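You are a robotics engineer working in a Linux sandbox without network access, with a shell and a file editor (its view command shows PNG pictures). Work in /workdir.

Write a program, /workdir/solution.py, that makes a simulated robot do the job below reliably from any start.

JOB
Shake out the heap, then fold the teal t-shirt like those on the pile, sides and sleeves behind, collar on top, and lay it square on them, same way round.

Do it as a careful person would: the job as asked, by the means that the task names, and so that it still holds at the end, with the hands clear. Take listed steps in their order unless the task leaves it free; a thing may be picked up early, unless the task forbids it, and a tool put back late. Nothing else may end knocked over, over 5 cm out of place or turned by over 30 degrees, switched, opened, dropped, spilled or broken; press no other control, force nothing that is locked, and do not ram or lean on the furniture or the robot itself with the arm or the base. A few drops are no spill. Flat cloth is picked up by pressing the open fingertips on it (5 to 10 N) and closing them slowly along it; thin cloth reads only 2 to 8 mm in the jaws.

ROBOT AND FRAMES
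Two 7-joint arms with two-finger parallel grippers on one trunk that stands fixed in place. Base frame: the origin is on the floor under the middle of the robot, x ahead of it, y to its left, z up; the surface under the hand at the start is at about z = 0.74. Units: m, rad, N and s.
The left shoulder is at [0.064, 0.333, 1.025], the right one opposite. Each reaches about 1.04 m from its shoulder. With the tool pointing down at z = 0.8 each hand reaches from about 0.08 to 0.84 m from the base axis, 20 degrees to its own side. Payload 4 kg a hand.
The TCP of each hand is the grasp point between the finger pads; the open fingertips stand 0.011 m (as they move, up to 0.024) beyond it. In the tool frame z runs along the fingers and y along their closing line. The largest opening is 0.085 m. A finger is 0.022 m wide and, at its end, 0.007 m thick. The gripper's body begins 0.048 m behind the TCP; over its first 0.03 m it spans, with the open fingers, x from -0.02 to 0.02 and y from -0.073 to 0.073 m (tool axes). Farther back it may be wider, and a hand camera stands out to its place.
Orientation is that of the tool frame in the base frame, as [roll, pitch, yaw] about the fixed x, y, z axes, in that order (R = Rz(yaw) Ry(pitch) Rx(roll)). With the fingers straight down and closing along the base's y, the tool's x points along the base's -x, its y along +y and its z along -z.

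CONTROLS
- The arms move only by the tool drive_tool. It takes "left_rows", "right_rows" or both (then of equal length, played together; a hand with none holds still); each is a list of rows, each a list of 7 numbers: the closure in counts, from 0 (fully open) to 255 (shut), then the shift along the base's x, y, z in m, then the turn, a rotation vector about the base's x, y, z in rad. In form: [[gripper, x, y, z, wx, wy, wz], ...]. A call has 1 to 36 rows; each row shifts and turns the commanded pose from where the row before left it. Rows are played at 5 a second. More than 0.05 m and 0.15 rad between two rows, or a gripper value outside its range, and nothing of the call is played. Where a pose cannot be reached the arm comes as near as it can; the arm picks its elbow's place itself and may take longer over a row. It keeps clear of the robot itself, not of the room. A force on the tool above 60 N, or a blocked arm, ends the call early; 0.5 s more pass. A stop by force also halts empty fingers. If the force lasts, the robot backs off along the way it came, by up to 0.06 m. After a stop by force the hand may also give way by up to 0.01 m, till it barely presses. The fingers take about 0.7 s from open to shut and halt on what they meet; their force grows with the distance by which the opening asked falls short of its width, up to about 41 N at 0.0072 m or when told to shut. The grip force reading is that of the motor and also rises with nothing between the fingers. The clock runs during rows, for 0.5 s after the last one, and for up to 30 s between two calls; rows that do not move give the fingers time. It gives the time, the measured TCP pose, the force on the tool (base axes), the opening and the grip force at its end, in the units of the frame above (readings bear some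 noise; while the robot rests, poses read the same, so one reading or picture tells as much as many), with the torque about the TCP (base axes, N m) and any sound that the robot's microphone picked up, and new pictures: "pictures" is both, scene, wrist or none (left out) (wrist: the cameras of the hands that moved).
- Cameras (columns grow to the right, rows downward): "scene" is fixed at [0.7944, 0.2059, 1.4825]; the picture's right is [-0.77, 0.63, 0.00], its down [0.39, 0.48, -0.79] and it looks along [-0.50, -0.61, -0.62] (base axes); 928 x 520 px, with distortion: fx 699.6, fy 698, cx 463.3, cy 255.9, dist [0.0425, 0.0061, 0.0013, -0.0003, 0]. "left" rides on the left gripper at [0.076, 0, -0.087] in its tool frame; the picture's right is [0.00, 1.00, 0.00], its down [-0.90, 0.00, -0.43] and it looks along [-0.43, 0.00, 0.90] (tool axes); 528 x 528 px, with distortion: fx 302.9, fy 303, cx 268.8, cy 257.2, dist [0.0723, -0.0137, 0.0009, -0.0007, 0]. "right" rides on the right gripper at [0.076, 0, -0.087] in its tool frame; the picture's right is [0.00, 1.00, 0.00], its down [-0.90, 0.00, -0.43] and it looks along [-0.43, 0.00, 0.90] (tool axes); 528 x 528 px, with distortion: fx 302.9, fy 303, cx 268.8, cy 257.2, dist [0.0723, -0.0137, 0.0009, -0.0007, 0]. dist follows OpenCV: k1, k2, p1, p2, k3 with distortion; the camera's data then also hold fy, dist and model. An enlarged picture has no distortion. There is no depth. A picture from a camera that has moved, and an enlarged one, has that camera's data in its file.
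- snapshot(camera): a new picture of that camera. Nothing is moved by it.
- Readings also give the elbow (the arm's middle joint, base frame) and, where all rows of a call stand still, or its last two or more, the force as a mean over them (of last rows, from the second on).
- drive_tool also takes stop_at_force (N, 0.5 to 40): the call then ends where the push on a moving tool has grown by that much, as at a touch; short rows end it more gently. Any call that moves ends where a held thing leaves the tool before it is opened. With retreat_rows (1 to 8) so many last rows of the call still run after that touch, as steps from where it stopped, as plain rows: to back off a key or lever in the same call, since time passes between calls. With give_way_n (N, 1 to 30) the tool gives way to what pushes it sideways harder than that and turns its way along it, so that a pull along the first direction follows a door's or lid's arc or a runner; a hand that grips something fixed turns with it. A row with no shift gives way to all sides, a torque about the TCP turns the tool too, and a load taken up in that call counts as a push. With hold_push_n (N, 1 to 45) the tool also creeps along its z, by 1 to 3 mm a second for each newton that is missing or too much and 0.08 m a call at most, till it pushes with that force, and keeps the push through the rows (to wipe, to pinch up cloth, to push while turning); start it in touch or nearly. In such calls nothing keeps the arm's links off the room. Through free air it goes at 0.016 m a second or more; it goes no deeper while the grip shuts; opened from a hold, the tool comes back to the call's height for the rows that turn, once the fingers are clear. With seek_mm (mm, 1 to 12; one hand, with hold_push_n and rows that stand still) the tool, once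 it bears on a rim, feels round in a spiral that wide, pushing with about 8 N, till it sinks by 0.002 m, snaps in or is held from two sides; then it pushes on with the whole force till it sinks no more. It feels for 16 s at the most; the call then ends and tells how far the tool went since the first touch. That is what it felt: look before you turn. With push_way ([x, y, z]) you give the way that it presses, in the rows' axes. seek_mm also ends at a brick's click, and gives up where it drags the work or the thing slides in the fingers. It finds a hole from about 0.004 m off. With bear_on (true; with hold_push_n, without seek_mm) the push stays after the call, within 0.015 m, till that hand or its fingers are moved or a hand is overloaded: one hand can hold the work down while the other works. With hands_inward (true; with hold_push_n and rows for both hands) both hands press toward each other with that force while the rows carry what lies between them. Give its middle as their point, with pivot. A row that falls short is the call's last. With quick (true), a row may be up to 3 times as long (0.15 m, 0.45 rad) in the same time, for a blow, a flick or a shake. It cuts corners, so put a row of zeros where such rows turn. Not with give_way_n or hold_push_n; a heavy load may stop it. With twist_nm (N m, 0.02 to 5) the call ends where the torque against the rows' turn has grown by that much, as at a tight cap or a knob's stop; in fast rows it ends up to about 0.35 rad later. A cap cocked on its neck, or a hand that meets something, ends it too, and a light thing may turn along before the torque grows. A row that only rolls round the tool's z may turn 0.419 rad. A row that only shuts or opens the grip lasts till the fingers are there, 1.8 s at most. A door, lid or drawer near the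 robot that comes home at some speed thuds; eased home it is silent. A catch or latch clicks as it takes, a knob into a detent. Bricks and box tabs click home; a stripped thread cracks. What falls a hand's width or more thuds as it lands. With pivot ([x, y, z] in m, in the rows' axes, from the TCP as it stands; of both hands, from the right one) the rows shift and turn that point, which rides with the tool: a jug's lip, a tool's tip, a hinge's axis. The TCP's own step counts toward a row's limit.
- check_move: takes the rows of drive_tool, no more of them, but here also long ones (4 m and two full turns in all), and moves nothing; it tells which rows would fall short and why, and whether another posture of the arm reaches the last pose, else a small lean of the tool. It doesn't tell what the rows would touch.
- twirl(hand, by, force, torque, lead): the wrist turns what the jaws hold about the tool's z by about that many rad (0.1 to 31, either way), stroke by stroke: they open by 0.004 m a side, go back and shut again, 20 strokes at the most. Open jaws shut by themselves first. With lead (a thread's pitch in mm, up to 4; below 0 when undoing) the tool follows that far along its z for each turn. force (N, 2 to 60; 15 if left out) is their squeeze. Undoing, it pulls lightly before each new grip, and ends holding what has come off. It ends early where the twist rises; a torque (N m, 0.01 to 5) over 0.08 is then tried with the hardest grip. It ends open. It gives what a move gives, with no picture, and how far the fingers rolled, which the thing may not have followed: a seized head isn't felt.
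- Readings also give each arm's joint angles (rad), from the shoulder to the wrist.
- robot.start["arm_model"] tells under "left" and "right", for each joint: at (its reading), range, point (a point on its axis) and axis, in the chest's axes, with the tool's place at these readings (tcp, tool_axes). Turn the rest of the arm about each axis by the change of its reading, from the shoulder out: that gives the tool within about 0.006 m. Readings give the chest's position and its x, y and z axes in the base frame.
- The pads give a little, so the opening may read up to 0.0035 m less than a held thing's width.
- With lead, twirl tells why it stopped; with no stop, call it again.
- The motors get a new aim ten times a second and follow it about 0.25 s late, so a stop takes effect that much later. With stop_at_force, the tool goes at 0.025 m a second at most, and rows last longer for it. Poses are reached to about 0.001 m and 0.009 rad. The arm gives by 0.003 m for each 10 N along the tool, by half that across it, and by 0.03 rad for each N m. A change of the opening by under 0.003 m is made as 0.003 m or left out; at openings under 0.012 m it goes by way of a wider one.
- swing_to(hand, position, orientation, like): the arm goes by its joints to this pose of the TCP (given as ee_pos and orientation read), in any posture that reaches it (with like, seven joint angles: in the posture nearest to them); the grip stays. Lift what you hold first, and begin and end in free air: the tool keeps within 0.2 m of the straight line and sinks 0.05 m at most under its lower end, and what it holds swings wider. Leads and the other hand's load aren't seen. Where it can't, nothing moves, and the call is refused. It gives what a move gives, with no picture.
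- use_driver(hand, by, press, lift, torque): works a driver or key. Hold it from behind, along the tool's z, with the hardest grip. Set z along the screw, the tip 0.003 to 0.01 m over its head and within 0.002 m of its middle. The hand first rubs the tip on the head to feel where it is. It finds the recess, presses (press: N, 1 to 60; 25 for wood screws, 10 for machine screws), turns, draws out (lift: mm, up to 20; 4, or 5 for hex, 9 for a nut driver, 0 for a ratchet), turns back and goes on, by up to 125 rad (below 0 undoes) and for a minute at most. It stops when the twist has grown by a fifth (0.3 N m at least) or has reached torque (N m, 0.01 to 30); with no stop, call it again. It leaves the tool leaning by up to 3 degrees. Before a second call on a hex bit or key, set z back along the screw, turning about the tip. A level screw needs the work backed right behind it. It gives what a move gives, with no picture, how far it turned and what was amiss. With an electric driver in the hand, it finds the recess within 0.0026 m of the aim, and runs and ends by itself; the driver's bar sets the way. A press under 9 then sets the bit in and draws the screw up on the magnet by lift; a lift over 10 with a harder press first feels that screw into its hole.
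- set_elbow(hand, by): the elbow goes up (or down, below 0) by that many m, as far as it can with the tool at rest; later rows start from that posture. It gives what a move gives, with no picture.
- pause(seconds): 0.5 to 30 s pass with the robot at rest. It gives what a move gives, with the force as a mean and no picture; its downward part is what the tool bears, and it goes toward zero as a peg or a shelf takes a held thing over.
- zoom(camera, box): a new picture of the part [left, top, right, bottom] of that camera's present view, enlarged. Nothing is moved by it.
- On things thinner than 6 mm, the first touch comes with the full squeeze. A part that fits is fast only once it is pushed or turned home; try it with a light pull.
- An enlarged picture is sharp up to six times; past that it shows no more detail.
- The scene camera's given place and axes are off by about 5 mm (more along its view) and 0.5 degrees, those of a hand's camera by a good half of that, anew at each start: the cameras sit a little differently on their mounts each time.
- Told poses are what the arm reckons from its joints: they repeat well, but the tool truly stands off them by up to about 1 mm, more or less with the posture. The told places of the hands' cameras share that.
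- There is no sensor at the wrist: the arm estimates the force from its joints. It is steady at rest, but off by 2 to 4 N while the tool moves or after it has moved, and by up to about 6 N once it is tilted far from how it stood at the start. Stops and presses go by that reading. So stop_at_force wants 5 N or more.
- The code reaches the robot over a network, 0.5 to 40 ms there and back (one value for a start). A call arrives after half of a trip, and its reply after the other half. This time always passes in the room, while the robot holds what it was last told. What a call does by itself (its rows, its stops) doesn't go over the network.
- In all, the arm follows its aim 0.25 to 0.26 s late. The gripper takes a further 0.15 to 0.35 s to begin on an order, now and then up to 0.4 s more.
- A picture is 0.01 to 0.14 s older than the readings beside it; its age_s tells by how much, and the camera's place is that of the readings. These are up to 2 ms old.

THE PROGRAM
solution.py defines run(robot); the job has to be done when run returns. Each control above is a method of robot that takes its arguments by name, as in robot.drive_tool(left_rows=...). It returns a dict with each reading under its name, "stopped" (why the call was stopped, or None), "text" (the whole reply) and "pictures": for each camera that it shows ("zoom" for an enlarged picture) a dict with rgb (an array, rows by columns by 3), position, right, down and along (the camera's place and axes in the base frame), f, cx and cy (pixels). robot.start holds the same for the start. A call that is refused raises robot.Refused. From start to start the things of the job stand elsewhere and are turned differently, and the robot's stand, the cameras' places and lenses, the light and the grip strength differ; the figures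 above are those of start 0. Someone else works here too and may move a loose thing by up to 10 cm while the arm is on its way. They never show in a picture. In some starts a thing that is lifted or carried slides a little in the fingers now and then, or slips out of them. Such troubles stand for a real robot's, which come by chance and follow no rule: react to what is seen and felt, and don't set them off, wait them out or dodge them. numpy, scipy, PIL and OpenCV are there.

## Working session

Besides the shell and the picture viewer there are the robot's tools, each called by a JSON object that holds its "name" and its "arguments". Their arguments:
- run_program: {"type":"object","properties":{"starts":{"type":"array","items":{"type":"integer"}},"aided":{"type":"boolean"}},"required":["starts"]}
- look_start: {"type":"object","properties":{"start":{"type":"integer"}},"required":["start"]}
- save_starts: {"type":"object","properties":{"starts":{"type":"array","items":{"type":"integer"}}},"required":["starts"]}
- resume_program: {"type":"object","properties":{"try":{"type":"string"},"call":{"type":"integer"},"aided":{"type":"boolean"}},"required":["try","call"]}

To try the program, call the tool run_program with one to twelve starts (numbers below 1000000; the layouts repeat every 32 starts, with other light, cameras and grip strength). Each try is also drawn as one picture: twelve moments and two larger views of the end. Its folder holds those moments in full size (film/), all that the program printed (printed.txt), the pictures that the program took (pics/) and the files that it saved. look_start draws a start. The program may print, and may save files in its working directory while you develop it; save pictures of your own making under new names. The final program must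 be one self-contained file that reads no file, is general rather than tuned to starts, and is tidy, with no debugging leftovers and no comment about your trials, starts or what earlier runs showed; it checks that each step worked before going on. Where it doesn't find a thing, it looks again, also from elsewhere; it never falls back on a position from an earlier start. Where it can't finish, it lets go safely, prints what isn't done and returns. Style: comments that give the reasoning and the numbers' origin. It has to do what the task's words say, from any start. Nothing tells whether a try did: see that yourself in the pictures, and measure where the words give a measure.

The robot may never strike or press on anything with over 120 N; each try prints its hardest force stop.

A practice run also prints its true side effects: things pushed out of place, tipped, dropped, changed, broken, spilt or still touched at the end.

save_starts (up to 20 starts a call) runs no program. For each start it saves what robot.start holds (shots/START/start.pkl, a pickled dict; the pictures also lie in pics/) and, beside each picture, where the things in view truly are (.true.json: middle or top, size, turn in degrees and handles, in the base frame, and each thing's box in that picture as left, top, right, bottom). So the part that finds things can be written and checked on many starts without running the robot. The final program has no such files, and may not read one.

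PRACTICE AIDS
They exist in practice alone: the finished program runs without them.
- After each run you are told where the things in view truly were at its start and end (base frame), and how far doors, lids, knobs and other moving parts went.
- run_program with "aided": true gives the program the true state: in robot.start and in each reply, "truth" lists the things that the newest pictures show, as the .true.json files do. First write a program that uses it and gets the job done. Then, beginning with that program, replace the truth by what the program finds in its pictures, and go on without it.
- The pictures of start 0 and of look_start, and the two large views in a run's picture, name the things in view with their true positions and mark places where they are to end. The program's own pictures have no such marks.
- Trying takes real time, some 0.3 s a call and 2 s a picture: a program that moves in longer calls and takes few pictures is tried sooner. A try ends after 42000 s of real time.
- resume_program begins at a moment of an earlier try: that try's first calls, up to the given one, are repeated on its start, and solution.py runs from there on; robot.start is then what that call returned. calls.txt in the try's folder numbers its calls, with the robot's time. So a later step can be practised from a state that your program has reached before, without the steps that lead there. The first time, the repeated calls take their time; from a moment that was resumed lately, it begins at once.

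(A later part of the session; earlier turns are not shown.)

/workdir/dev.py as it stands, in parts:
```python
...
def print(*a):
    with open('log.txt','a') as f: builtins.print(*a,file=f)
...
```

```bash
cd /workdir; sed -n 700,1061p fold.py
```

```text
            depth = view.clearance() * view.cloth * np.where(GRID[..., 1] < self.wall + 0.11, 1e-3, 1)
            return np.maximum(GRID[depth > 0.9 * depth.max()].mean(0), [0.3, self.wall + 0.11])

        view = self.shirt_view(self.photos, TABLE + 0.06)
        if view.cloth.sum() * CELL ** 2 < 0.06:
            # Look again from close by, since the heap may have been moved meanwhile.
            arms.move({**self.waiting(), 'right': [arms.facing('right', thickest(view), 1.02, 20)]}, 0.4)
            xy = thickest(self.shirt_view([arms.photo('right')], TABLE + 0.06))
            # So small a heap stands about 0.14 high: shut the fingers in its top layers.
            arms.move({'right': [arms.facing('right', xy, TABLE + height) for height in (0.18, 0.08)]}, 0.3)
            try:
                self.hang = FROM_INSIDE
                return arms.shut(['right'])
            except Setback:
                self.look()
        # A shirt that lies loose is taken by a tip, so that one corner hangs lowest.  From its own left sleeve
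        # the shaking out ends face up; once spread, that is the far sleeve if the print shows, else the near one.
        # After a miss another tip is tried.
        view = self.shirt_view(self.photos)
        turn = 50 * (self.setbacks % 4)
        way = heading(-turn if view.shows_print() else turn - 160)
        points, middle = self.pinchable(view, 0.01), GRID[view.cloth].mean(0)
        reach = np.linalg.norm(points - arms.shoulder['right'][:2], axis=1)
        xy = points[np.argmax(points @ way - 3 * np.maximum(reach - 0.9, 0))]
        watch = arms.facing('right', np.maximum(xy - [0.05, 0], [0.42, self.wall + 0.12]), 1.05, 15)
        arms.move({**self.waiting(), 'right': [watch]}, 0.4)
        self.hang = DIAGONAL
        self.take_tip('right', heading(bearing(xy - middle)), watch)

    def take_back(self, xy, hang):
        """The right hand takes hold of a shirt that is folded amiss, on the table or on the pile."""
        arms = self.arms
        arms.move({'left': [spot((0.5, self.pile[1] + 0.25), 1.2, -10, 15)],
                   'right': [arms.facing('right', xy - [0.1, 0.15], 1.05)]}, 0.4)
        self.hang = hang
        # A shirt on the pile stands up to 0.06 high.
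        z = PILE_TOP - 0.01 if self.by_pile(xy, 0) else TABLE
        arms.pinch({'right': arms.facing('right', xy, z)}, TIP_OPENING, 0.07)
        self.on_pile = False

    def take_collar(self, pose):
        """No other layer lies under the collar, and from its left side the shaking out ends face up.
        After a miss the hand goes farther in."""
        self.take_back(placed(pose, (0.215 - 0.025 * self.setbacks, 0.06)), FROM_COLLAR)

    def take_off_pile(self):
        poses = TopView(self.photos[:1], PILE_TOP + 0.015).prints(self.pile[2])
        if poses:
            self.take_collar(poses[0])
        else:
            self.take_back(placed(self.pile, (0.07, 0)), FROM_INSIDE)

    # -- shaking out

    def trail(self, holder):
        """Shake the shirt and trail it onto the table; the other hand takes the tip that hung lowest.
        Tells whether the two hands now hold the ends of a diagonal."""
        arms, taker = self.arms, OTHER[holder]
        # Each arm draws away from the robot and off to its own side, which leaves the tip free.
        x, y, angle = {'left': (0.47, 0.34, 27), 'right': (0.53, 0.47, -44)}[holder]
        start, way = np.array([x, self.right + y]), heading(angle)
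        arms.open([taker])
        arms.move({taker: self.waiting()[taker],
                   holder: [arms.facing(holder, (arms.at[holder][:2] + start) / 2, 1.15, 20)]}, 0.4)
        arms.move({holder: [arms.facing(holder, start, TABLE + max(self.hang, 0.66) + 0.08)]}, 0.4)
        arms.shake([holder])
        # The tip must touch down moving, and in a single call: in a pause the cloth above would settle on it.
        # Friction then holds the trailing cloth in a catenary, so the hand goes sideways farther than down.
        arms.move({holder: [arms.facing(holder, start + distance * way, TABLE + max(self.hang - drop, 0.1))
                            for distance, drop in ((0.025, -0.03), (0.48, 0.25))]}, 0.45, most_rows=10)
        # If the shirt was too short to reach the table, the next trail has to go lower.
        whole, self.hang = self.hang == DIAGONAL, self.hang - 0.15
        self.take_tip(taker, -way, arms.facing(taker, start + 0.09 * way, 1.05, 20))
        self.hang = DIAGONAL
        # A diagonal touches down early enough to lie 0.42 behind the hand; 0.09 less of cloth makes 0.265.
        behind = np.linalg.norm(self.span()[:2])
        print(f'tip {behind:.3f} behind')  # DEV
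        if whole and behind > 0.265 and holder in arms.holding:
            return True
        arms.open([holder])
        return False

    def span(self):
        return self.arms.at['left'][:3] - self.arms.at['right'][:3]

    def carry(self, span, line):
        """Move the held line, which is span long; each entry gives the right hand's xy, the bearing
        of the left hand from it, and the height.  Both hands turn with the line."""
        arms, paths = self.arms, {hand: [] for hand in HANDS}
        for xy, angle, height in line:
            for hand, distance in zip(HANDS, (span, 0)):
                at = xy + distance * heading(angle)
                # The wad under the fingertips is up to 0.02 thick and must not drag the pile along.
                z = max(TABLE + height, PILE_TOP + 0.035 if self.by_pile(at, 0.04) else 0)
                paths[hand].append(spot(at, z, arms.at[hand][3] + wrapped(angle - bearing(self.span()))))
        arms.move(paths)

    def lay(self, span, depth, y, end, stretch=0.0):
        """Lift the shirt by both hands, span apart, so that it hangs by depth, shake it, wider by stretch,
        and draw it flat onto the table.  The right hand goes along y and ends at x = end."""
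        arms = self.arms
        # Cloth doesn't slide, so the draw must be as long as the hang and the bend where it lands,
        # as far as the left arm reaches and the table's depth of 0.8 allows.
        shoulder = arms.shoulder['left']
        reach = shoulder[0] + np.sqrt(1.03 ** 2 - (y + span - shoulder[1]) ** 2 - (TABLE + depth - shoulder[2]) ** 2)
        far = min(end + depth + 0.04, reach, self.near + 0.7)
        paths = {}
        for hand, offset in zip(HANDS, (span + stretch, 0)):
            top = spot((min(far, 0.82), y + offset), TABLE + depth + 0.1, -10)
            paths[hand] = [arms.at[hand] * 0.7 + top * 0.3 + [0, 0, 0.05, 0, 0], top]
        arms.move(paths, 0.35)
        arms.shake(HANDS)
        self.carry(span, [((far, y), 90, depth + 0.01)])
        self.carry(span, [((far + share * (end - far), y), 90, height)
                          for share, height in ((0.3, 0.76 * depth), (0.73, 0.33 * depth), (1, 0.05))])

    def free_sleeve(self, view):
        """The direction in which the free sleeve of the doubled shirt reaches farthest, if the left hand has
        the hem corner below it.  The collar then points 45 degrees to the right, or 70 if the right hand had
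        the shoulder instead of the sleeve."""
        for direction in (25, 45, 0):
            tip = self.tip_hold(view, heading(direction), 0)
            pose, agreement = view.fit(SHIRT, [(*(tip - placed((0, 0, angle), SLEEVE_TIP)), angle)
                                               for angle in range(-76, -29, 2)])
            stayed = np.linalg.norm(placed(pose, SLEEVE_TIP) - tip) < 0.05 and -78 < pose[2] < -28
            # Hung on the true sleeve, the outline shares 0.93 or more with the cloth; hung on another tip, less.
            inside = area_of(placed(pose, SHIRT)) & view.known
            print(f'sleeve fit {direction} {pose.round(2)} {agreement:.2f} {(inside & view.cloth).sum() / (inside | view.cloth).sum():.2f}')  # DEV
            if stayed and agreement > 0.45 and (inside & view.cloth).sum() > 0.92 * (inside | view.cloth).sum():
                return direction

    def take_sleeve(self):
        """The shirt lies doubled on its diagonal.  The right hand takes the free sleeve.  Tells whether
        the left hand holds the hem corner below it, and the shirt will land face up from these two."""
        arms = self.arms
        end = arms.at['right'][0]
        arms.release(['right'])
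        arms.open(['right'])
        watch = spot((end + 0.24, self.right + 0.36), 1.15, 0, 20)
        arms.move({'right': [spot((0.5, self.right + 0.2), 1.0, 0), watch]}, 0.4)
        # Only the part with the collar and the free sleeve shows its true outline.
        view = self.shirt_view([arms.photo('right')]).hide(GRID[..., 0] < end + 0.15)
        direction = self.free_sleeve(view)
        # Lifting the sleeve turns this part over, so it has to show its back now.
        if direction is None or view.shows_print():
            arms.release(['left'])
            arms.move({'left': self.waiting()['left']}, 0.4)
        # If the right hand had the collar or a hem corner instead, a sleeve lies ahead on its right.
        self.take_tip('right', heading(-35 if direction is None else direction), watch)
        return 'left' in arms.holding

    def shake_out(self):
        """Pass the shirt on to the other hand.  Once the hands have its diagonal, spread it."""
        if self.trail('right' if 'right' in self.arms.holding else 'left'):
            # The trailed cloth has 0.08 or more of slack.  Doubled on the diagonal it hangs by 0.46.
            span = min(np.linalg.norm(self.span()) + 0.05, 0.65)
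            self.lay(span, 0.47, self.right + 0.105, max(self.near + 0.02, self.pile[0] - 0.11))
            if self.take_sleeve():
                # From its side the shirt hangs by 0.67.  Shaken with that edge taut, it lets its folds fall out.
                self.lay(SIDE_SPAN, 0.67, self.right + 0.14, self.near + 0.015, 0.03)
                self.arms.release(HANDS)

    # -- folding

    def spread_pose(self, view):
        """The shirt's pose, if it lies face up with the cross fold flat from seam to seam.  Shallow creases
        and a tucked collar fall out as it is lifted; a deep ridge takes up over 0.03 of the width."""
        for pose in view.prints(SPREAD_TURN):
            middle = placed(pose, (CROSS_FOLD, 0))
            seams = np.array([view.extent(middle, pose[2] + turn) for turn in (90, -90)])
            body = view.covered(placed(pose, band(CROSS_FOLD - 0.1, 0.1, 0.2)))
            creased = view.creased(placed(pose, band(CROSS_FOLD - 0.05, 0.05, 0.2)))
            sleeve = view.covered(placed(pose, np.array([*SLEEVE, SHOULDER]) * [1, -1]))
            print(f'spread at {pose.round(3)}: seams {seams.round(3)} body {body:.2f} creased {creased:.3f} sleeve {sleeve:.2f}')  # DEV
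            wide = abs(seams.sum() - 2 * SEAM) < 0.032 and abs(seams - SEAM).max() < 0.035
            if wide and body > 0.95 and creased < 0.06 and sleeve > 0.3 and abs(pose[2] - SPREAD_TURN) < 22:
                return pose

    def halved_pose(self, view):
        """The shirt's pose, if it lies beside the pile with its hem behind."""
        for pose in view.prints(HALVED_TURN):
            if (abs(pose[2] - HALVED_TURN) < 22 and not self.by_pile(pose[:2], 0)
                    and view.extent(placed(pose, (0, -SIDE_FOLD)), pose[2] + 180) < 0.19):
                return pose

    def squared_up(self, view, pose):
        """The halved shirt's pose with its axis through the collar, if it lies well enough to go on."""
        collar = view.collar(pose)
        if collar is None:
            return None
        pose = pose + [0, 0, bearing(collar)]
        fold = -view.extent(placed(pose, (0, -SIDE_FOLD)), pose[2] + 180)
        seam = view.extent(placed(pose, (FOLD_EDGE + 0.04, 0)), pose[2] - 90)
        creased = view.creased(placed(pose, [(-0.09, 0), (0.15, 0), (0.15, -0.17), (-0.09, -0.17)]))
        print(f'halved at {pose.round(3)}: fold {fold:.3f} seam {seam:.3f} creased {creased:.3f}')  # DEV
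        # The hands laid the cross fold square to HALVED_TURN; 8 degrees off that is 0.02 at its ends.
        square = abs(pose[2] - HALVED_TURN) < 8 and (abs(collar - (0.234, 0)) < (0.018, 0.035)).all()
        # The hem half shows by about 0.02 beside the seam.
        if square and abs(fold - FOLD_EDGE) < 0.03 and abs(seam - SEAM - 0.02) < 0.04 and creased < 0.04:
            return pose

    def fold_across(self, view, pose):
        """Lift the shirt by both side seams on the cross fold and draw it down with the collar half on top."""
        arms = self.arms
        middle = placed(pose, (CROSS_FOLD, 0))
        targets = {}
        for hand, angle in zip(HANDS, (pose[2] + 90, pose[2] - 90)):
            xy = middle + (view.extent(middle, angle) - 0.025) * heading(angle)
            # The fingers close across the fold, unless the hand has to tilt: then they must close level.
            near = np.linalg.norm(xy - arms.shoulder[hand][:2]) < 0.68
            targets[hand] = spot(xy, TABLE, pose[2] + 90) if near else arms.facing(hand, xy, TABLE)
        # The turn that follows would carry the right elbow to the wall, so it starts 0.9 rad inward.
        arms.swing('right', spot(targets['right'][:2] + [0.05, -0.05], 1.0, targets['right'][3]), 0.9)
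        self.pinch(targets, SEAM_OPENING)
        # The collar ends turned to the right, which brings the right side fold within both hands' reach.
        angle, length = HALVED_TURN + 90, COLLAR - FOLD_EDGE
        span = np.linalg.norm(self.span())
        end = np.array([max(self.near + 0.03, 0.31), self.right + 0.265])
        start = np.array([0.74, self.right + 0.105])
        pivot = start + span * heading(angle)
        turning = [(pivot - span * heading(a), a, length + 0.06) for a in (25, 48, angle)]
        self.carry(span, [(arms.at['right'][:2] + [0.03, 0], bearing(self.span()), 0.2)] + turning)
        self.carry(span, [(start, angle, length)])
        # Once the hem touches, the hands go sideways farther than down, to draw it out flat underneath.
        self.carry(span, [(start + share * (end - start), angle, height)
                          for share, height in ((0.22, 0.26), (0.6, 0.17), (0.95, 0.045), (1, 0.02))])
        arms.release(HANDS)

    def fold_onto_pile(self, view, pose):
        """Lift the halved shirt by its right side fold and lower it onto the pile in a zigzag."""
        arms = self.arms
        fold = -view.extent(placed(pose, (0, -SIDE_FOLD)), pose[2] + 180)
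        # The right hand is as near the shoulder as it can be with the hem still under it; the hem
        # would hang askew otherwise.
        holds = {'left': fold + 0.022, 'right': min(2 * fold - HEM - 0.02, 0.16)}
        self.pinch({hand: spot(placed(pose, (x, -SIDE_FOLD)), TABLE + 0.003, pose[2]) for hand, x in holds.items()},
                   FOLD_OPENING)

        def follow(frames):
            # High up the right hand has to tilt; the left tilts with it to keep its camera clear.
            arms.move({hand: [spot(placed(frame, (x, y)), z, frame[2], min(60 * (z - PILE_TOP), 14) * (hand == 'left'))
                              for frame, y, z in frames] for hand, x in holds.items()})

        # Half of the gathered cloth stands above the fingertips; the rest of the width hangs below them.
        pleat = FOLD_OPENING / 2
        hang = SIDE_FOLD + SLEEVE_TIP[1] - pleat
        top = PILE_TOP + 0.006
        # A length that differs from the pile's is shared between both ends.  The rest makes up for the
        # zigzag, which leaves the top layer 0.005 to the left and turned by a degree.
        pile = np.append(placed(self.pile, ((FOLD_EDGE - fold) / 2, -0.005)), self.pile[2] - 1)
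        between = (pose + pile) / 2 + [0.05, 0, 0]
        landing = 2 * SIDE_FOLD - SLEEVE_TIP[1] + 0.01
        # Peel it off the table in an arc, until it hangs free.
        follow([(pose, -SIDE_FOLD + 0.02, TABLE + 0.15), (pose + [0.05, 0, 0], -0.02, TABLE + 0.33),
                (between, landing, top + hang + 0.04), (pile, landing, top + hang + 0.04)])
        arms.call('pause', seconds=0.5)
        # The far side lands first and is laid out past the left fold; coming back rolls that fold into place.
        follow([(pile, landing, top + hang - 0.02), (pile, 0.06, top + hang - 0.11),
                (pile, SIDE_FOLD + OVERLAY, top + 0.235)])
        follow([(pile, 0.07, top + 0.18), (pile, -SIDE_FOLD + pleat + 0.03, top + 0.06),
                (pile, -SIDE_FOLD + pleat, top + 0.02)])
        self.on_pile = True
        arms.release(HANDS)

    def flaw(self):
        """What is amiss with the top of the pile, if anything."""
        view = TopView(self.photos[:1], PILE_TOP + 0.015)
        poses = view.prints(self.pile[2])
        if not poses:
            return 'its print does not show whole'
        askew = np.linalg.norm(placed(poses[0], FOLDED) - placed(self.pile, FOLDED), axis=1).max()
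        creased = view.creased(placed(self.pile, band(-0.09, 0.16, 0.115)))
        # How far the cloth reaches past each of the pile's four edges, as those show from above.
        lengthwise, across = np.linspace((-0.13, 0), (0.26, 0), 80), np.linspace((0, -0.16), (0, 0.16), 65)
        edges = [(lengthwise, 90, 0.138), (lengthwise, -90, 0.138), (across, 180, 0.109), (across, 0, COLLAR)]
        past = [np.array([view.extent(start, self.pile[2] + turn) for start in placed(self.pile, starts)]) - edge
                for starts, turn, edge in edges]
        print(f'on the pile at {own(self.pile, poses[0][:2]).round(3)} {poses[0][2] - self.pile[2]:.1f}: askew {askew:.3f} creased {creased:.3f} {view.creased(placed(self.pile, band(0.12, 0.2, 0.1))):.3f} past', [(round(1000 * np.median(p)), round(1000 * p.max())) for p in past])  # DEV
        # The print's place is true to 0.005; its angle only to 2 degrees, which is 0.01 at the corners.
        if np.hypot(*(poses[0] - self.pile)[:2]) > 0.022 or askew > 0.04 or max(map(np.median, past)) > 0.022:
            return 'it does not lie square on the others'
        # Each half of an edge is taken by itself, so that a slight slant doesn't count.
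        if max(half.max() - max(np.median(half), 0) for side in past for half in np.array_split(side, 2)) > 0.016:
            return 'a part of it sticks out'
        if creased > 0.02:
            return 'it is not smooth'

    # -- the whole

    def work_on_table(self, view):
        """Take the step that the shirt is ready for."""
        # The right camera sees all of a halved shirt; a seam between two pictures would skew its angle.
        single = TopView(self.photos[1:2], TABLE + 0.006)
        if (halved := self.halved_pose(single)) is not None:
            if (pose := self.squared_up(single, halved)) is not None:
                self.fold_onto_pile(single, pose)
            else:
                self.take_collar(halved)
        elif (pose := self.spread_pose(view)) is not None:
            self.fold_across(view, pose)
        else:
            self.grasp()

    def step(self):
        """Look at the shirt and do what its state calls for.  Tells whether the work is at an end."""
        self.look()
        if not self.on_pile:
            self.pile = find_pile(self.photos, self.pile)
            view = self.find_shirt()
            if view is None:
                self.take_off_pile()
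            else:
                self.work_on_table(view)
            return False
        flaw = self.flaw()
        # Beginning again takes a fifth of the time allowed, or a third with setbacks.
        if flaw and self.time_used() < 0.6:
            print('folding it again, since', flaw)
            self.take_off_pile()
            return False
        print(f'not done: the shirt is on the pile, but {flaw}' if flaw else 'done')
        return True

    def put_down(self):
        """Lay down what is still held, along the middle of the strip, and lift the hand clear."""
        arms = self.arms
        if not arms.holding:
            return
        hand = max(arms.holding)
        arms.open([OTHER[hand]])
        try:
            arms.move({OTHER[hand]: self.waiting()[OTHER[hand]]}, 0.4)
            arms.move({hand: [arms.facing(hand, (x, self.right + 0.33), TABLE + height)
                              for x, height in ((0.75, 0.55), (0.45, 0.08))]})
            arms.release([hand])
        except Setback:
            arms.open([hand])
            arms.still([hand])

    def run(self):
        self.survey()
        while self.setbacks < 9 and self.time_used() < 0.88:
            try:
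                if self.arms.holding:
                    self.shake_out()
                elif self.step():
                    return
                self.setbacks = 0
            except Setback as setback:
                print('setback:', setback)
                self.setbacks += 1
                if self.setbacks % 3 == 0:
                    self.put_down()
        print('not done: the shirt could not be folded onto the pile')
        self.put_down()


def run(robot):
    try:
        Job(robot).run()
    except (LookupError, Setback) as reason:
        print('not done:', reason)
```

```bash
cd /workdir; cat tools/hv18.py; cat tools/fin18.py; ls runs; ls runs/018* | head -30; ls sim
```

```text
# every halved look followed by a fold onto the pile, beside its result; in the shirt's own axes
from fin18 import *
from fold import *
fold.print=lambda *a:None
def looks(d):
    L=sorted(glob.glob(d+'/pics/*_left.png')); out=[]
    for f in L[1:]:
        i=int(os.path.basename(f)[:3]); g=f'{d}/pics/{i+1:03d}_right.png'
        if os.path.exists(g) and json.load(open(f[:-4]+'.json'))['position'][2]>1.3 and json.load(open(g[:-4]+'.json'))['position'][2]>1.3: out.append((f,g))
    return out
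def rect(ph,pose,z,k,xr,yr):
    g=np.stack(np.meshgrid(np.arange(*xr,-1/k),np.arange(*yr,-1/k),indexing='ij'),-1); W=np.dstack([placed(pose,g),np.full(g.shape[:2],z)])
    u,v=project(ph.picture,W); im=cv2.remap(ph.rgb[...,::-1].copy(),u,v,cv2.INTER_CUBIC); return np.clip(im*150/np.median(im[...,1][is_teal(im[...,::-1])]),0,255).astype(np.uint8)
def cases(runs):
    for name in runs:
        d='/workdir/runs/'+name; LK=looks(d); pile=next(p for f,g in LK if (p:=find_pile([Photo(pic(f),[])],None)) is not None)
        for (f,g),(f2,g2) in zip(LK,LK[1:]):
            ph=Photo(pic(g),[]); V=TopView([ph],TABLE+.006); J=Job.__new__(Job); J.pile=pile
            h=J.halved_pose(V)
            if h is None: continue
            p2=Photo(pic(f2),[]); V2=TopView([Photo(pic(g2),[])],TABLE+.006)
            if J.halved_pose(V2) is not None or sum(np.linalg.norm(q[:2]-pile[:2])>.2 for q in V2.prints(0)): continue
            c=V.collar(h); pose=h+[0,0,0 if c is None else bearing(c)]
            yield name[:3]+':'+name[-3:],ph,V,pose,p2,pile
if __name__=='__main__':
    ims=[]
    for name,ph,V,pose,p2,pile in cases(sys.argv[1:]):
        a=rect(ph,pose,TABLE+.006,800,(.28,-.16),(.33,-.33)); b=rect(p2,pile,.8,800,(.28,-.16),(.17,-.17)); im=np.hstack([a,b])
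        for y in(.137,-.137): cv2.line(im,(int((.33-y)*800),0),(int((.33-y)*800),400),(0,0,255),1)
        cv2.line(im,(0,int((.28+.117)*800)),(800,int((.28+.117)*800)),(0,0,255),1); cv2.putText(im,name,(3,18),0,.6,(0,0,255),2); ims.append(im)
        ex=[-V.extent(placed(pose,(0,y)),pose[2]+180) for y in(.2,.137,.07,0,-.07,-.137,-.2)]
        print(name,pose[2].round(1),np.round(ex,3),round(V.extent(placed(pose,(-.077,0)),pose[2]+90),3))
    sheet(ims,3)
# last picture of the left camera, rectified into the axes of the pile as it truly stood (same layout's saved start)
from replay import *
import re
def pic(f):
    j=json.load(open(f[:-4]+'.json')); j['rgb']=cv2.imread(f)[...,::-1].copy()
    for k in('position','right','down','along'): j[k]=np.array(j[k])
    return j
def pile(n):
    for f in sorted(glob.glob(f'/workdir/shots/{n%32}/pics/*.true.json')+glob.glob(f'/workdir/shots/{n%32}/*.true.json')):
        T=json.load(open(f)); T=T if isinstance(T,list) else T.get('things',T.get('truth',[]))
        for t in T:
            if t['name'].startswith('folded') and t['centre'][2]>.77: return np.array([*t['centre'][:2],t['yaw']+90]),'true'
    return None,None
if __name__=='__main__':
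    k=1300; ims=[]
    for n in map(int,sys.argv[2:]):
        d=f'/workdir/runs/{sys.argv[1]}_start{n}'; F=sorted(glob.glob(d+'/pics/*_left.png')); pose,src=pile(n)
        seen=next(p for f in F[1:5] if (p:=fold.find_pile([fold.Photo(pic(f),[])],None)) is not None); seen=np.r_[fold.placed(seen,(.068,0)),seen[2]]
        print(n,None if pose is None else pose.round(3),seen.round(3))
        if pose is None: pose,src=seen,'seen'
        g=np.stack(np.meshgrid(np.arange(.25,-.25,-1/k),np.arange(.21,-.21,-1/k),indexing='ij'),-1); W=np.dstack([fold.placed(pose,g),np.full(g.shape[:2],.8)])
        ph=fold.Photo(pic(F[-1]),[]); u,v=fold.project(ph.picture,W); im=cv2.remap(np.clip(ph.rgb*1.3,0,255).astype(np.uint8)[...,::-1].copy(),u,v,cv2.INTER_CUBIC)
        P=lambda q:(int(round((.21-q[1])*k)),int(round((.25-q[0])*k)))
        for m,c in((0,(0,0,255)),(.025,(0,200,0)),(-.025,(0,200,0))): cv2.rectangle(im,P((.186+m,.143+m)),P((-.186-m,-.143-m)),c,1)
        cv2.putText(im,f'{n} {src}',(3,18),0,.6,(0,0,255),2); ims.append(im)
    sheet(ims,3)
002_start1
004_start0
005_start0
006_start27
006_start28
006_start29
006_start30
007_start11
007_start19
007_start20
007_start24
007_start27
007_start28
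007_start29
007_start3
007_start30
007_start31
007_start4
007_start7
008_start11
008_start19
008_start20
008_start24
008_start27
008_start28
008_start29
008_start3
008_start30
008_start31
008_start7
009_start0
009_start1
009_start10
009_start12
009_start16
009_start19
009_start2
009_start23
009_start29
009_start31
009_start5
009_start9
010_start0
010_start1
010_start10
010_start19
010_start5
010_start9
011_start0
011_start1
011_start10
011_start16
011_start19
011_start2
011_start23
011_start27
011_start29
011_start31
011_start5
011_start9
012_start1
012_start10
012_start11
012_start12
012_start16
012_start18
012_start19
012_start2
012_start20
012_start29
012_start30
012_start31
013_start0
013_start1
013_start10
013_start11
013_start16
013_start18
013_start19
013_start2
013_start20
013_start27
013_start29
013_start31
014_start64
014_start65
014_start66
014_start69
014_start74
014_start75
014_start80
014_start82
014_start88
014_start91
014_start92
014_start94
015_start0
015_start1
015_start10
015_start11
015_start2
015_start3
015_start4
015_start5
015_start6
015_start7
015_start8
015_start9
016_start103
016_start105
016_start106
016_start107
016_start116
016_start120
016_start123
016_start127
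016_start96
016_start97
016_start98
016_start99
017_start132
017_start133
017_start134
017_start136
017_start140
017_start141
017_start142
017_start143
017_start145
017_start147
017_start149
017_start150
018_start160
018_start162
018_start167
018_start170
018_start176
018_start178
018_start183
018_start185
018_start186
018_start188
018_start189
018_start190
runs/018_start160:
calls.txt
film
film.png
pics
printed.txt
solution.py

runs/018_start162:
calls.txt
film
film.png
pics
printed.txt
solution.py

runs/018_start167:
calls.txt
film
film.png
pics
printed.txt
solution.py

runs/018_start170:
calls.txt
film
film.png
pics
printed.txt
cloth.py
drytest.py
fake.py
heap.py
heap1_0.npy
heap1_1.npy
heap1_2.npy
heap1_3.npy
heap1_4.npy
heap1_5.npy
heap2_0.npy
heap2_1.npy
jit.py
render.py
t0.py
t1.py
t10.py
t11.py
t12.py
t2.py
t3.py
t4.py
t5.py
t6.py
t7.py
t8.py
t9.py
tr0.py
tr1.py
trv.py
tryit.py
world.py
```

```bash
cd /workdir/tools; python fin18.py 018 160 178 176 162 167 183
```

```text
160 [  0.44    0.113 -11.   ] [  0.443   0.115 -10.674]
178 [ 0.434  0.135 13.   ] [ 0.44   0.133 12.8  ]
176 [ 0.495  0.184 -7.   ] [ 0.492  0.186 -6.848]
162 [ 0.487  0.161 11.   ] [ 0.484  0.163 11.697]
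167 [ 0.476  0.23  -1.   ] [ 0.471  0.23  -0.469]
183 None [0.431 0.263 3.322]
```

View /workdir/v/a.png

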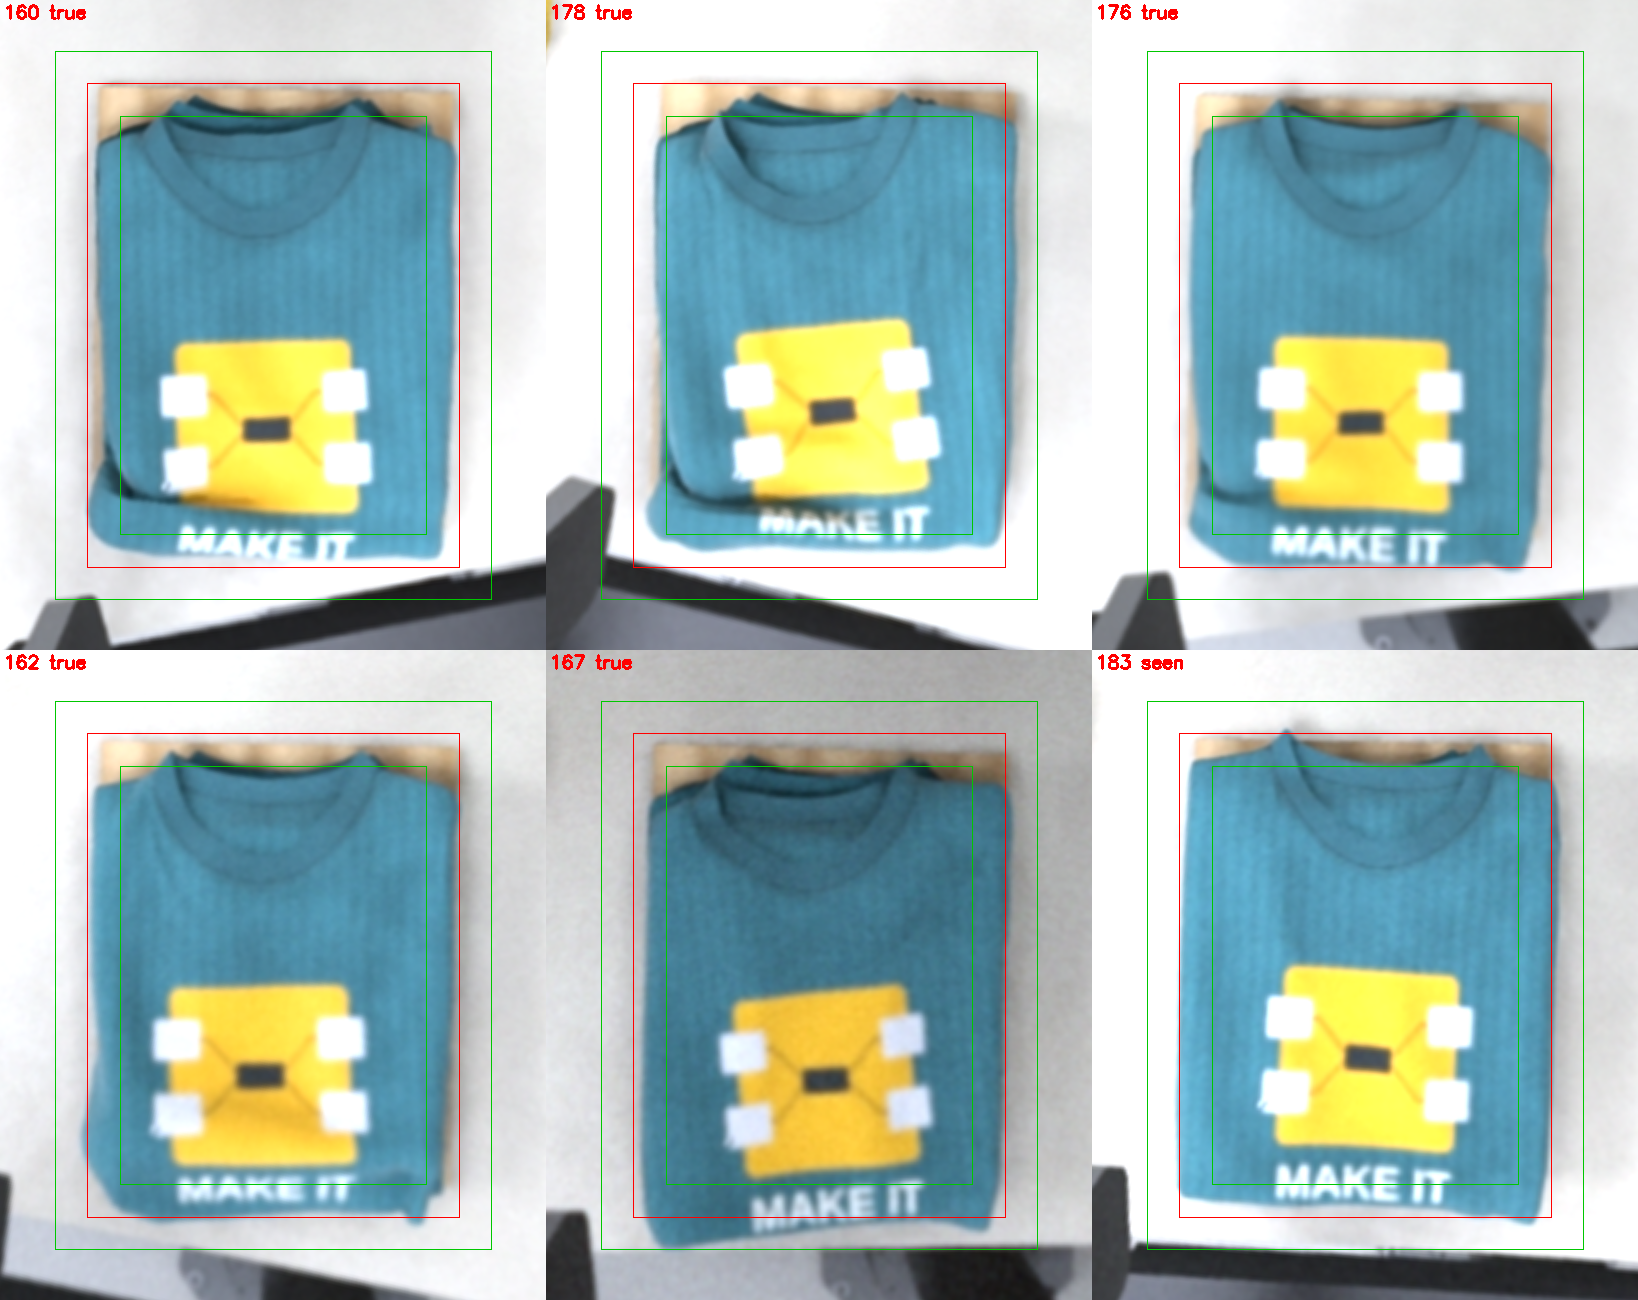

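```bash
cd /workdir; ls runs/018_start160/film; ls runs/018_start160/pics | head -40; python - <<'E'
import cv2,glob,numpy as np
ims=[]
for n in (160,178,176,183):
    F=sorted(glob.glob(f'runs/018_start{n}/film/*'))
    print(F[-3:], [cv2.imread(f).shape for f in F[-3:]])
E
```

```text
00_0s.png
01_21s.png
02_38s.png
03_51s.png
04_68s.png
05_80s.png
06_99s.png
07_113s.png
08_138s.png
09_154s.png
10_183s.png
11_196s.png
000_left.json
000_left.png
000_right.json
000_right.png
000_scene.json
000_scene.png
006_left.json
006_left.png
007_right.json
007_right.png
011_left.json
011_left.png
012_right.json
012_right.png
015_right.json
015_right.png
028_left.json
028_left.png
042_right.json
042_right.png
062_right.json
062_right.png
063_right.json
063_right.png
088_left.json
088_left.png
089_right.json
089_right.png
112_left.json
112_left.png
113_right.json
113_right.png
136_left.json
136_left.png
137_right.json
137_right.png
['runs/018_start160/film/09_154s.png', 'runs/018_start160/film/10_183s.png', 'runs/018_start160/film/11_196s.png'] [(400, 640, 3), (400, 640, 3), (400, 640, 3)]
['runs/018_start178/film/09_319s.png', 'runs/018_start178/film/10_396s.png', 'runs/018_start178/film/11_488s.png'] [(400, 640, 3), (400, 640, 3), (400, 640, 3)]
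['runs/018_start176/film/09_143s.png', 'runs/018_start176/film/10_171s.png', 'runs/018_start176/film/11_186s.png'] [(400, 640, 3), (400, 640, 3), (400, 640, 3)]
['runs/018_start183/film/09_176s.png', 'runs/018_start183/film/10_195s.png', 'runs/018_start183/film/11_221s.png'] [(400, 640, 3), (400, 640, 3), (400, 640, 3)]
```

View /workdir/runs/018_start160/film.png

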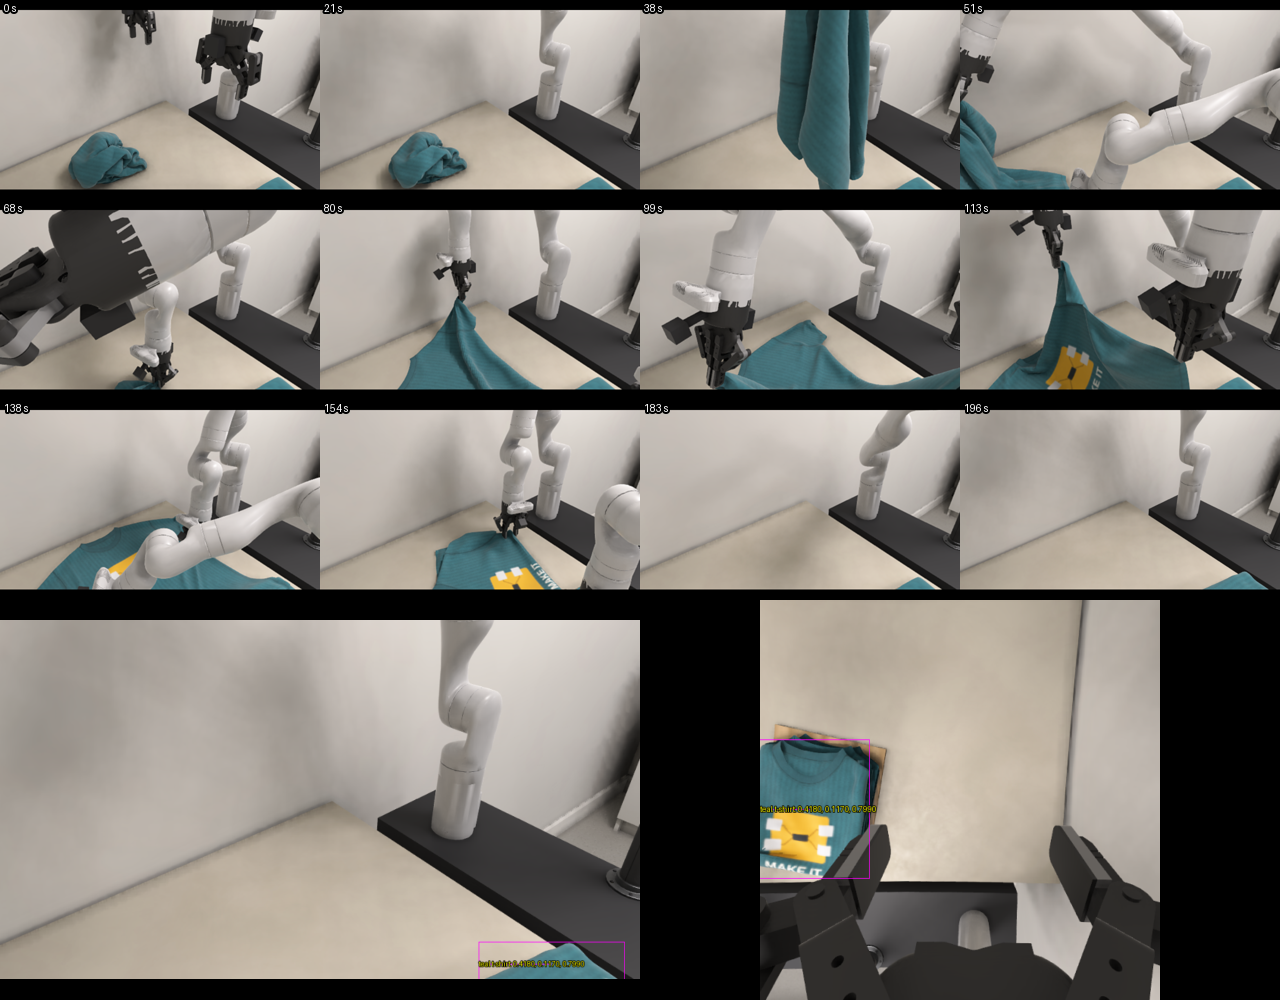

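```bash
cd /workdir; tail -45 runs/018_start160/calls.txt | cut -c1-170; cat runs/018_start160/printed.txt
```

```text
67 120.8 s drive_tool
68 122.7 s swing_to
69 125.8 s swing_to
70 125.8 s snapshot
71 125.9 s snapshot
72 129.6 s swing_to
73 132.2 s drive_tool
74 134.6 s drive_tool
75 135.9 s drive_tool
76 137.9 s drive_tool
77 139.2 s drive_tool
78 140.9 s drive_tool
79 143.5 s drive_tool
80 145.9 s drive_tool
81 146.9 s drive_tool
82 149.3 s drive_tool
83 150.7 s drive_tool
84 152.2 s drive_tool
85 154.2 s drive_tool
86 156.0 s drive_tool
87 157.6 s drive_tool
88 159.5 s swing_to
89 162.1 s swing_to
90 162.1 s snapshot
91 162.2 s snapshot
92 164.9 s drive_tool
93 167.2 s drive_tool
94 168.5 s drive_tool
95 170.6 s drive_tool
96 171.9 s drive_tool
97 173.7 s drive_tool
98 175.4 s drive_tool
99 177.9 s drive_tool
100 178.9 s pause
101 181.4 s drive_tool
102 182.9 s drive_tool
103 184.7 s drive_tool
104 186.8 s drive_tool
105 188.1 s drive_tool
106 189.0 s drive_tool
107 191.2 s drive_tool
108 193.2 s swing_to
109 195.4 s swing_to
110 195.4 s snapshot
111 195.5 s snapshot
done
```

```bash
cd /workdir; cat sim/tryit.py; wc -l sim/*.py; cat v/devwrapper.py
```

```text
# usage: tryit.py [key=value ...] starts...
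import sys; sys.path.insert(0,'/workdir')
from fake import *
import fold, traceback, io, contextlib, time
from multiprocessing import Pool
O=dict(mu=.6,mus=.45,c=.024,layers=1,slip=0,seed=0,init='loose',steps=5,size=200,per=7); O.update({k:(v if k=='init' else eval(v)) for k,v in(a.split('=') for a in sys.argv[1:] if '=' in a)})
for k in O:
    if k.isupper(): setattr(fold,k,O[k])
def held(w): return ' '.join(f"{n[0]}{w.c.U[H.held].mean(0).round(2)}±{w.c.U[H.held].std(0).max():.2f}" for n,H in w.H.items() if len(H.held))
def job(n):
    out=f'/tmp/fake{n}'; os.makedirs(out,exist_ok=True); open(out+'/warn.txt','w'); L=O['layers']
    f=Fake(n,True,out,O['seed'],O['slip'],c=O['c'],mu=O['mu'],mus=O['mus'],layers=L,h=.0115 if L==1 else .013); w=f.w; rng=np.random.default_rng(n+O['seed'])
    if O['init']=='heap': f.begin(np.load(f'/workdir/sim/heap{L}_{(n+O["seed"])%(6 if L==1 else 2)}.npy')@rz(rng.uniform(0,6)).T+[f.heap[0],max(f.heap[1],w.wall+.2),0])
    elif O['init']=='loose': w.place(.6,w.wall+.36,rng.uniform(-.2,.2),rng.choice([-1,1])); w.c.X[:,1]=np.maximum(w.c.X[:,1],w.wall+.003); w.go(1.); f.begin()
    else: w.place(max(.26,w.pile[0]-.17)+.27,max(w.wall,w.pile[1]-.7)+.345,-np.radians(77),1 if O['init']=='up' else -1); w.go(1.); f.begin()
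    buf=open(out+'/log.txt','w+',1)
    class J(fold.Job):
        n=0
        def step(self):
            self.n+=1
            return True if self.n>O['steps'] else fold.Job.step(self)
    def survey(j):
        j.arms.unpark(j.lookouts()); p=f.w.pile; j.pile=np.r_[p[:2]-.068*fold.heading(np.degrees(p[2])),np.degrees(p[2])]; j.wall=f.w.wall; j.right=max(j.wall,j.pile[1]-.7); j.near=max(.26,j.pile[0]-.17)
    if O['init'] in('up','down'): J.survey=survey
    def wrap(name,kind):
        def g(self,*a,**k):
            n0=f.n
            try: return getattr(fold.Job,name)(self,*a,**k)
            finally: print(f'  {name} calls {n0+1}-{f.n} t={w.t:.0f} cpu={time.process_time():.0f} {held(w)}'); w.shot(kind,f'{n} {name}')
        setattr(J,name,g)
    for name,kind in dict(grasp='side',trail='top',lay='top',take_sleeve='top',fold_across='top',fold_onto_pile='top').items(): wrap(name,kind)
    if O['init']=='loose':
        def grasp(self):
            J.grasp=fold.Job.grasp; self.hang=.56; self.arms.pinch({'right':self.arms.facing('right',w.at(rng.uniform(-.08,.08),.54)[:2],.74)},.06)
        J.grasp=grasp
    f.filming=len(sys.argv)>1 and O.get('film',0)
    with contextlib.redirect_stdout(buf):
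        os.chdir(out); open('log.txt','a'); import logbot; logbot.log=lambda *a:print(*a,file=open(out+'/calls.txt','a')); open(out+'/calls.txt','w')
        try: J(logbot.Logged(f,1e9,False)).run()
        except Exception: traceback.print_exc(file=buf)
    X=(w.c.X[:,:3]-[*w.pile[:2],.783])@rz(w.pile[2]); w.shot('top',str(n))
    print(f'== {n} W{w.wall:.2f} pile {w.pile.round(2)} t={w.t:.0f} box',X.min(0).round(3),X.max(0).round(3)); buf.seek(0); print(buf.read()+'; '.join(x[5:] for x in f.warn if 'left q2' not in x),flush=True)
    pickle.dump(w.film,open(out+'/film.pkl','wb')); return w.film
if __name__=='__main__':
    with Pool(2) as p: R=p.map(job,[int(a) for a in sys.argv[1:] if '=' not in a],1)
    z=O['size']; sheet([cv2.resize(i,(z,z),interpolation=cv2.INTER_AREA) for r in R for i in r+[0*r[0]]*(-len(r)%O['per'])],per=O['per'])
  144 sim/cloth.py
   12 sim/drytest.py
  142 sim/fake.py
   10 sim/heap.py
  180 sim/jit.py
   71 sim/render.py
   18 sim/t0.py
   20 sim/t1.py
   20 sim/t10.py
   12 sim/t11.py
   21 sim/t12.py
   18 sim/t2.py
   18 sim/t3.py
   23 sim/t4.py
   44 sim/t5.py
    5 sim/t6.py
   19 sim/t7.py
   15 sim/t8.py
   19 sim/t9.py
   21 sim/tr0.py
   50 sim/tr1.py
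   16 sim/trv.py
   46 sim/tryit.py
  105 sim/world.py
 1049 total
import sys; sys.path.insert(0,'/workdir')
import devrun
def run(robot):
    devrun.run(robot,19000)
```

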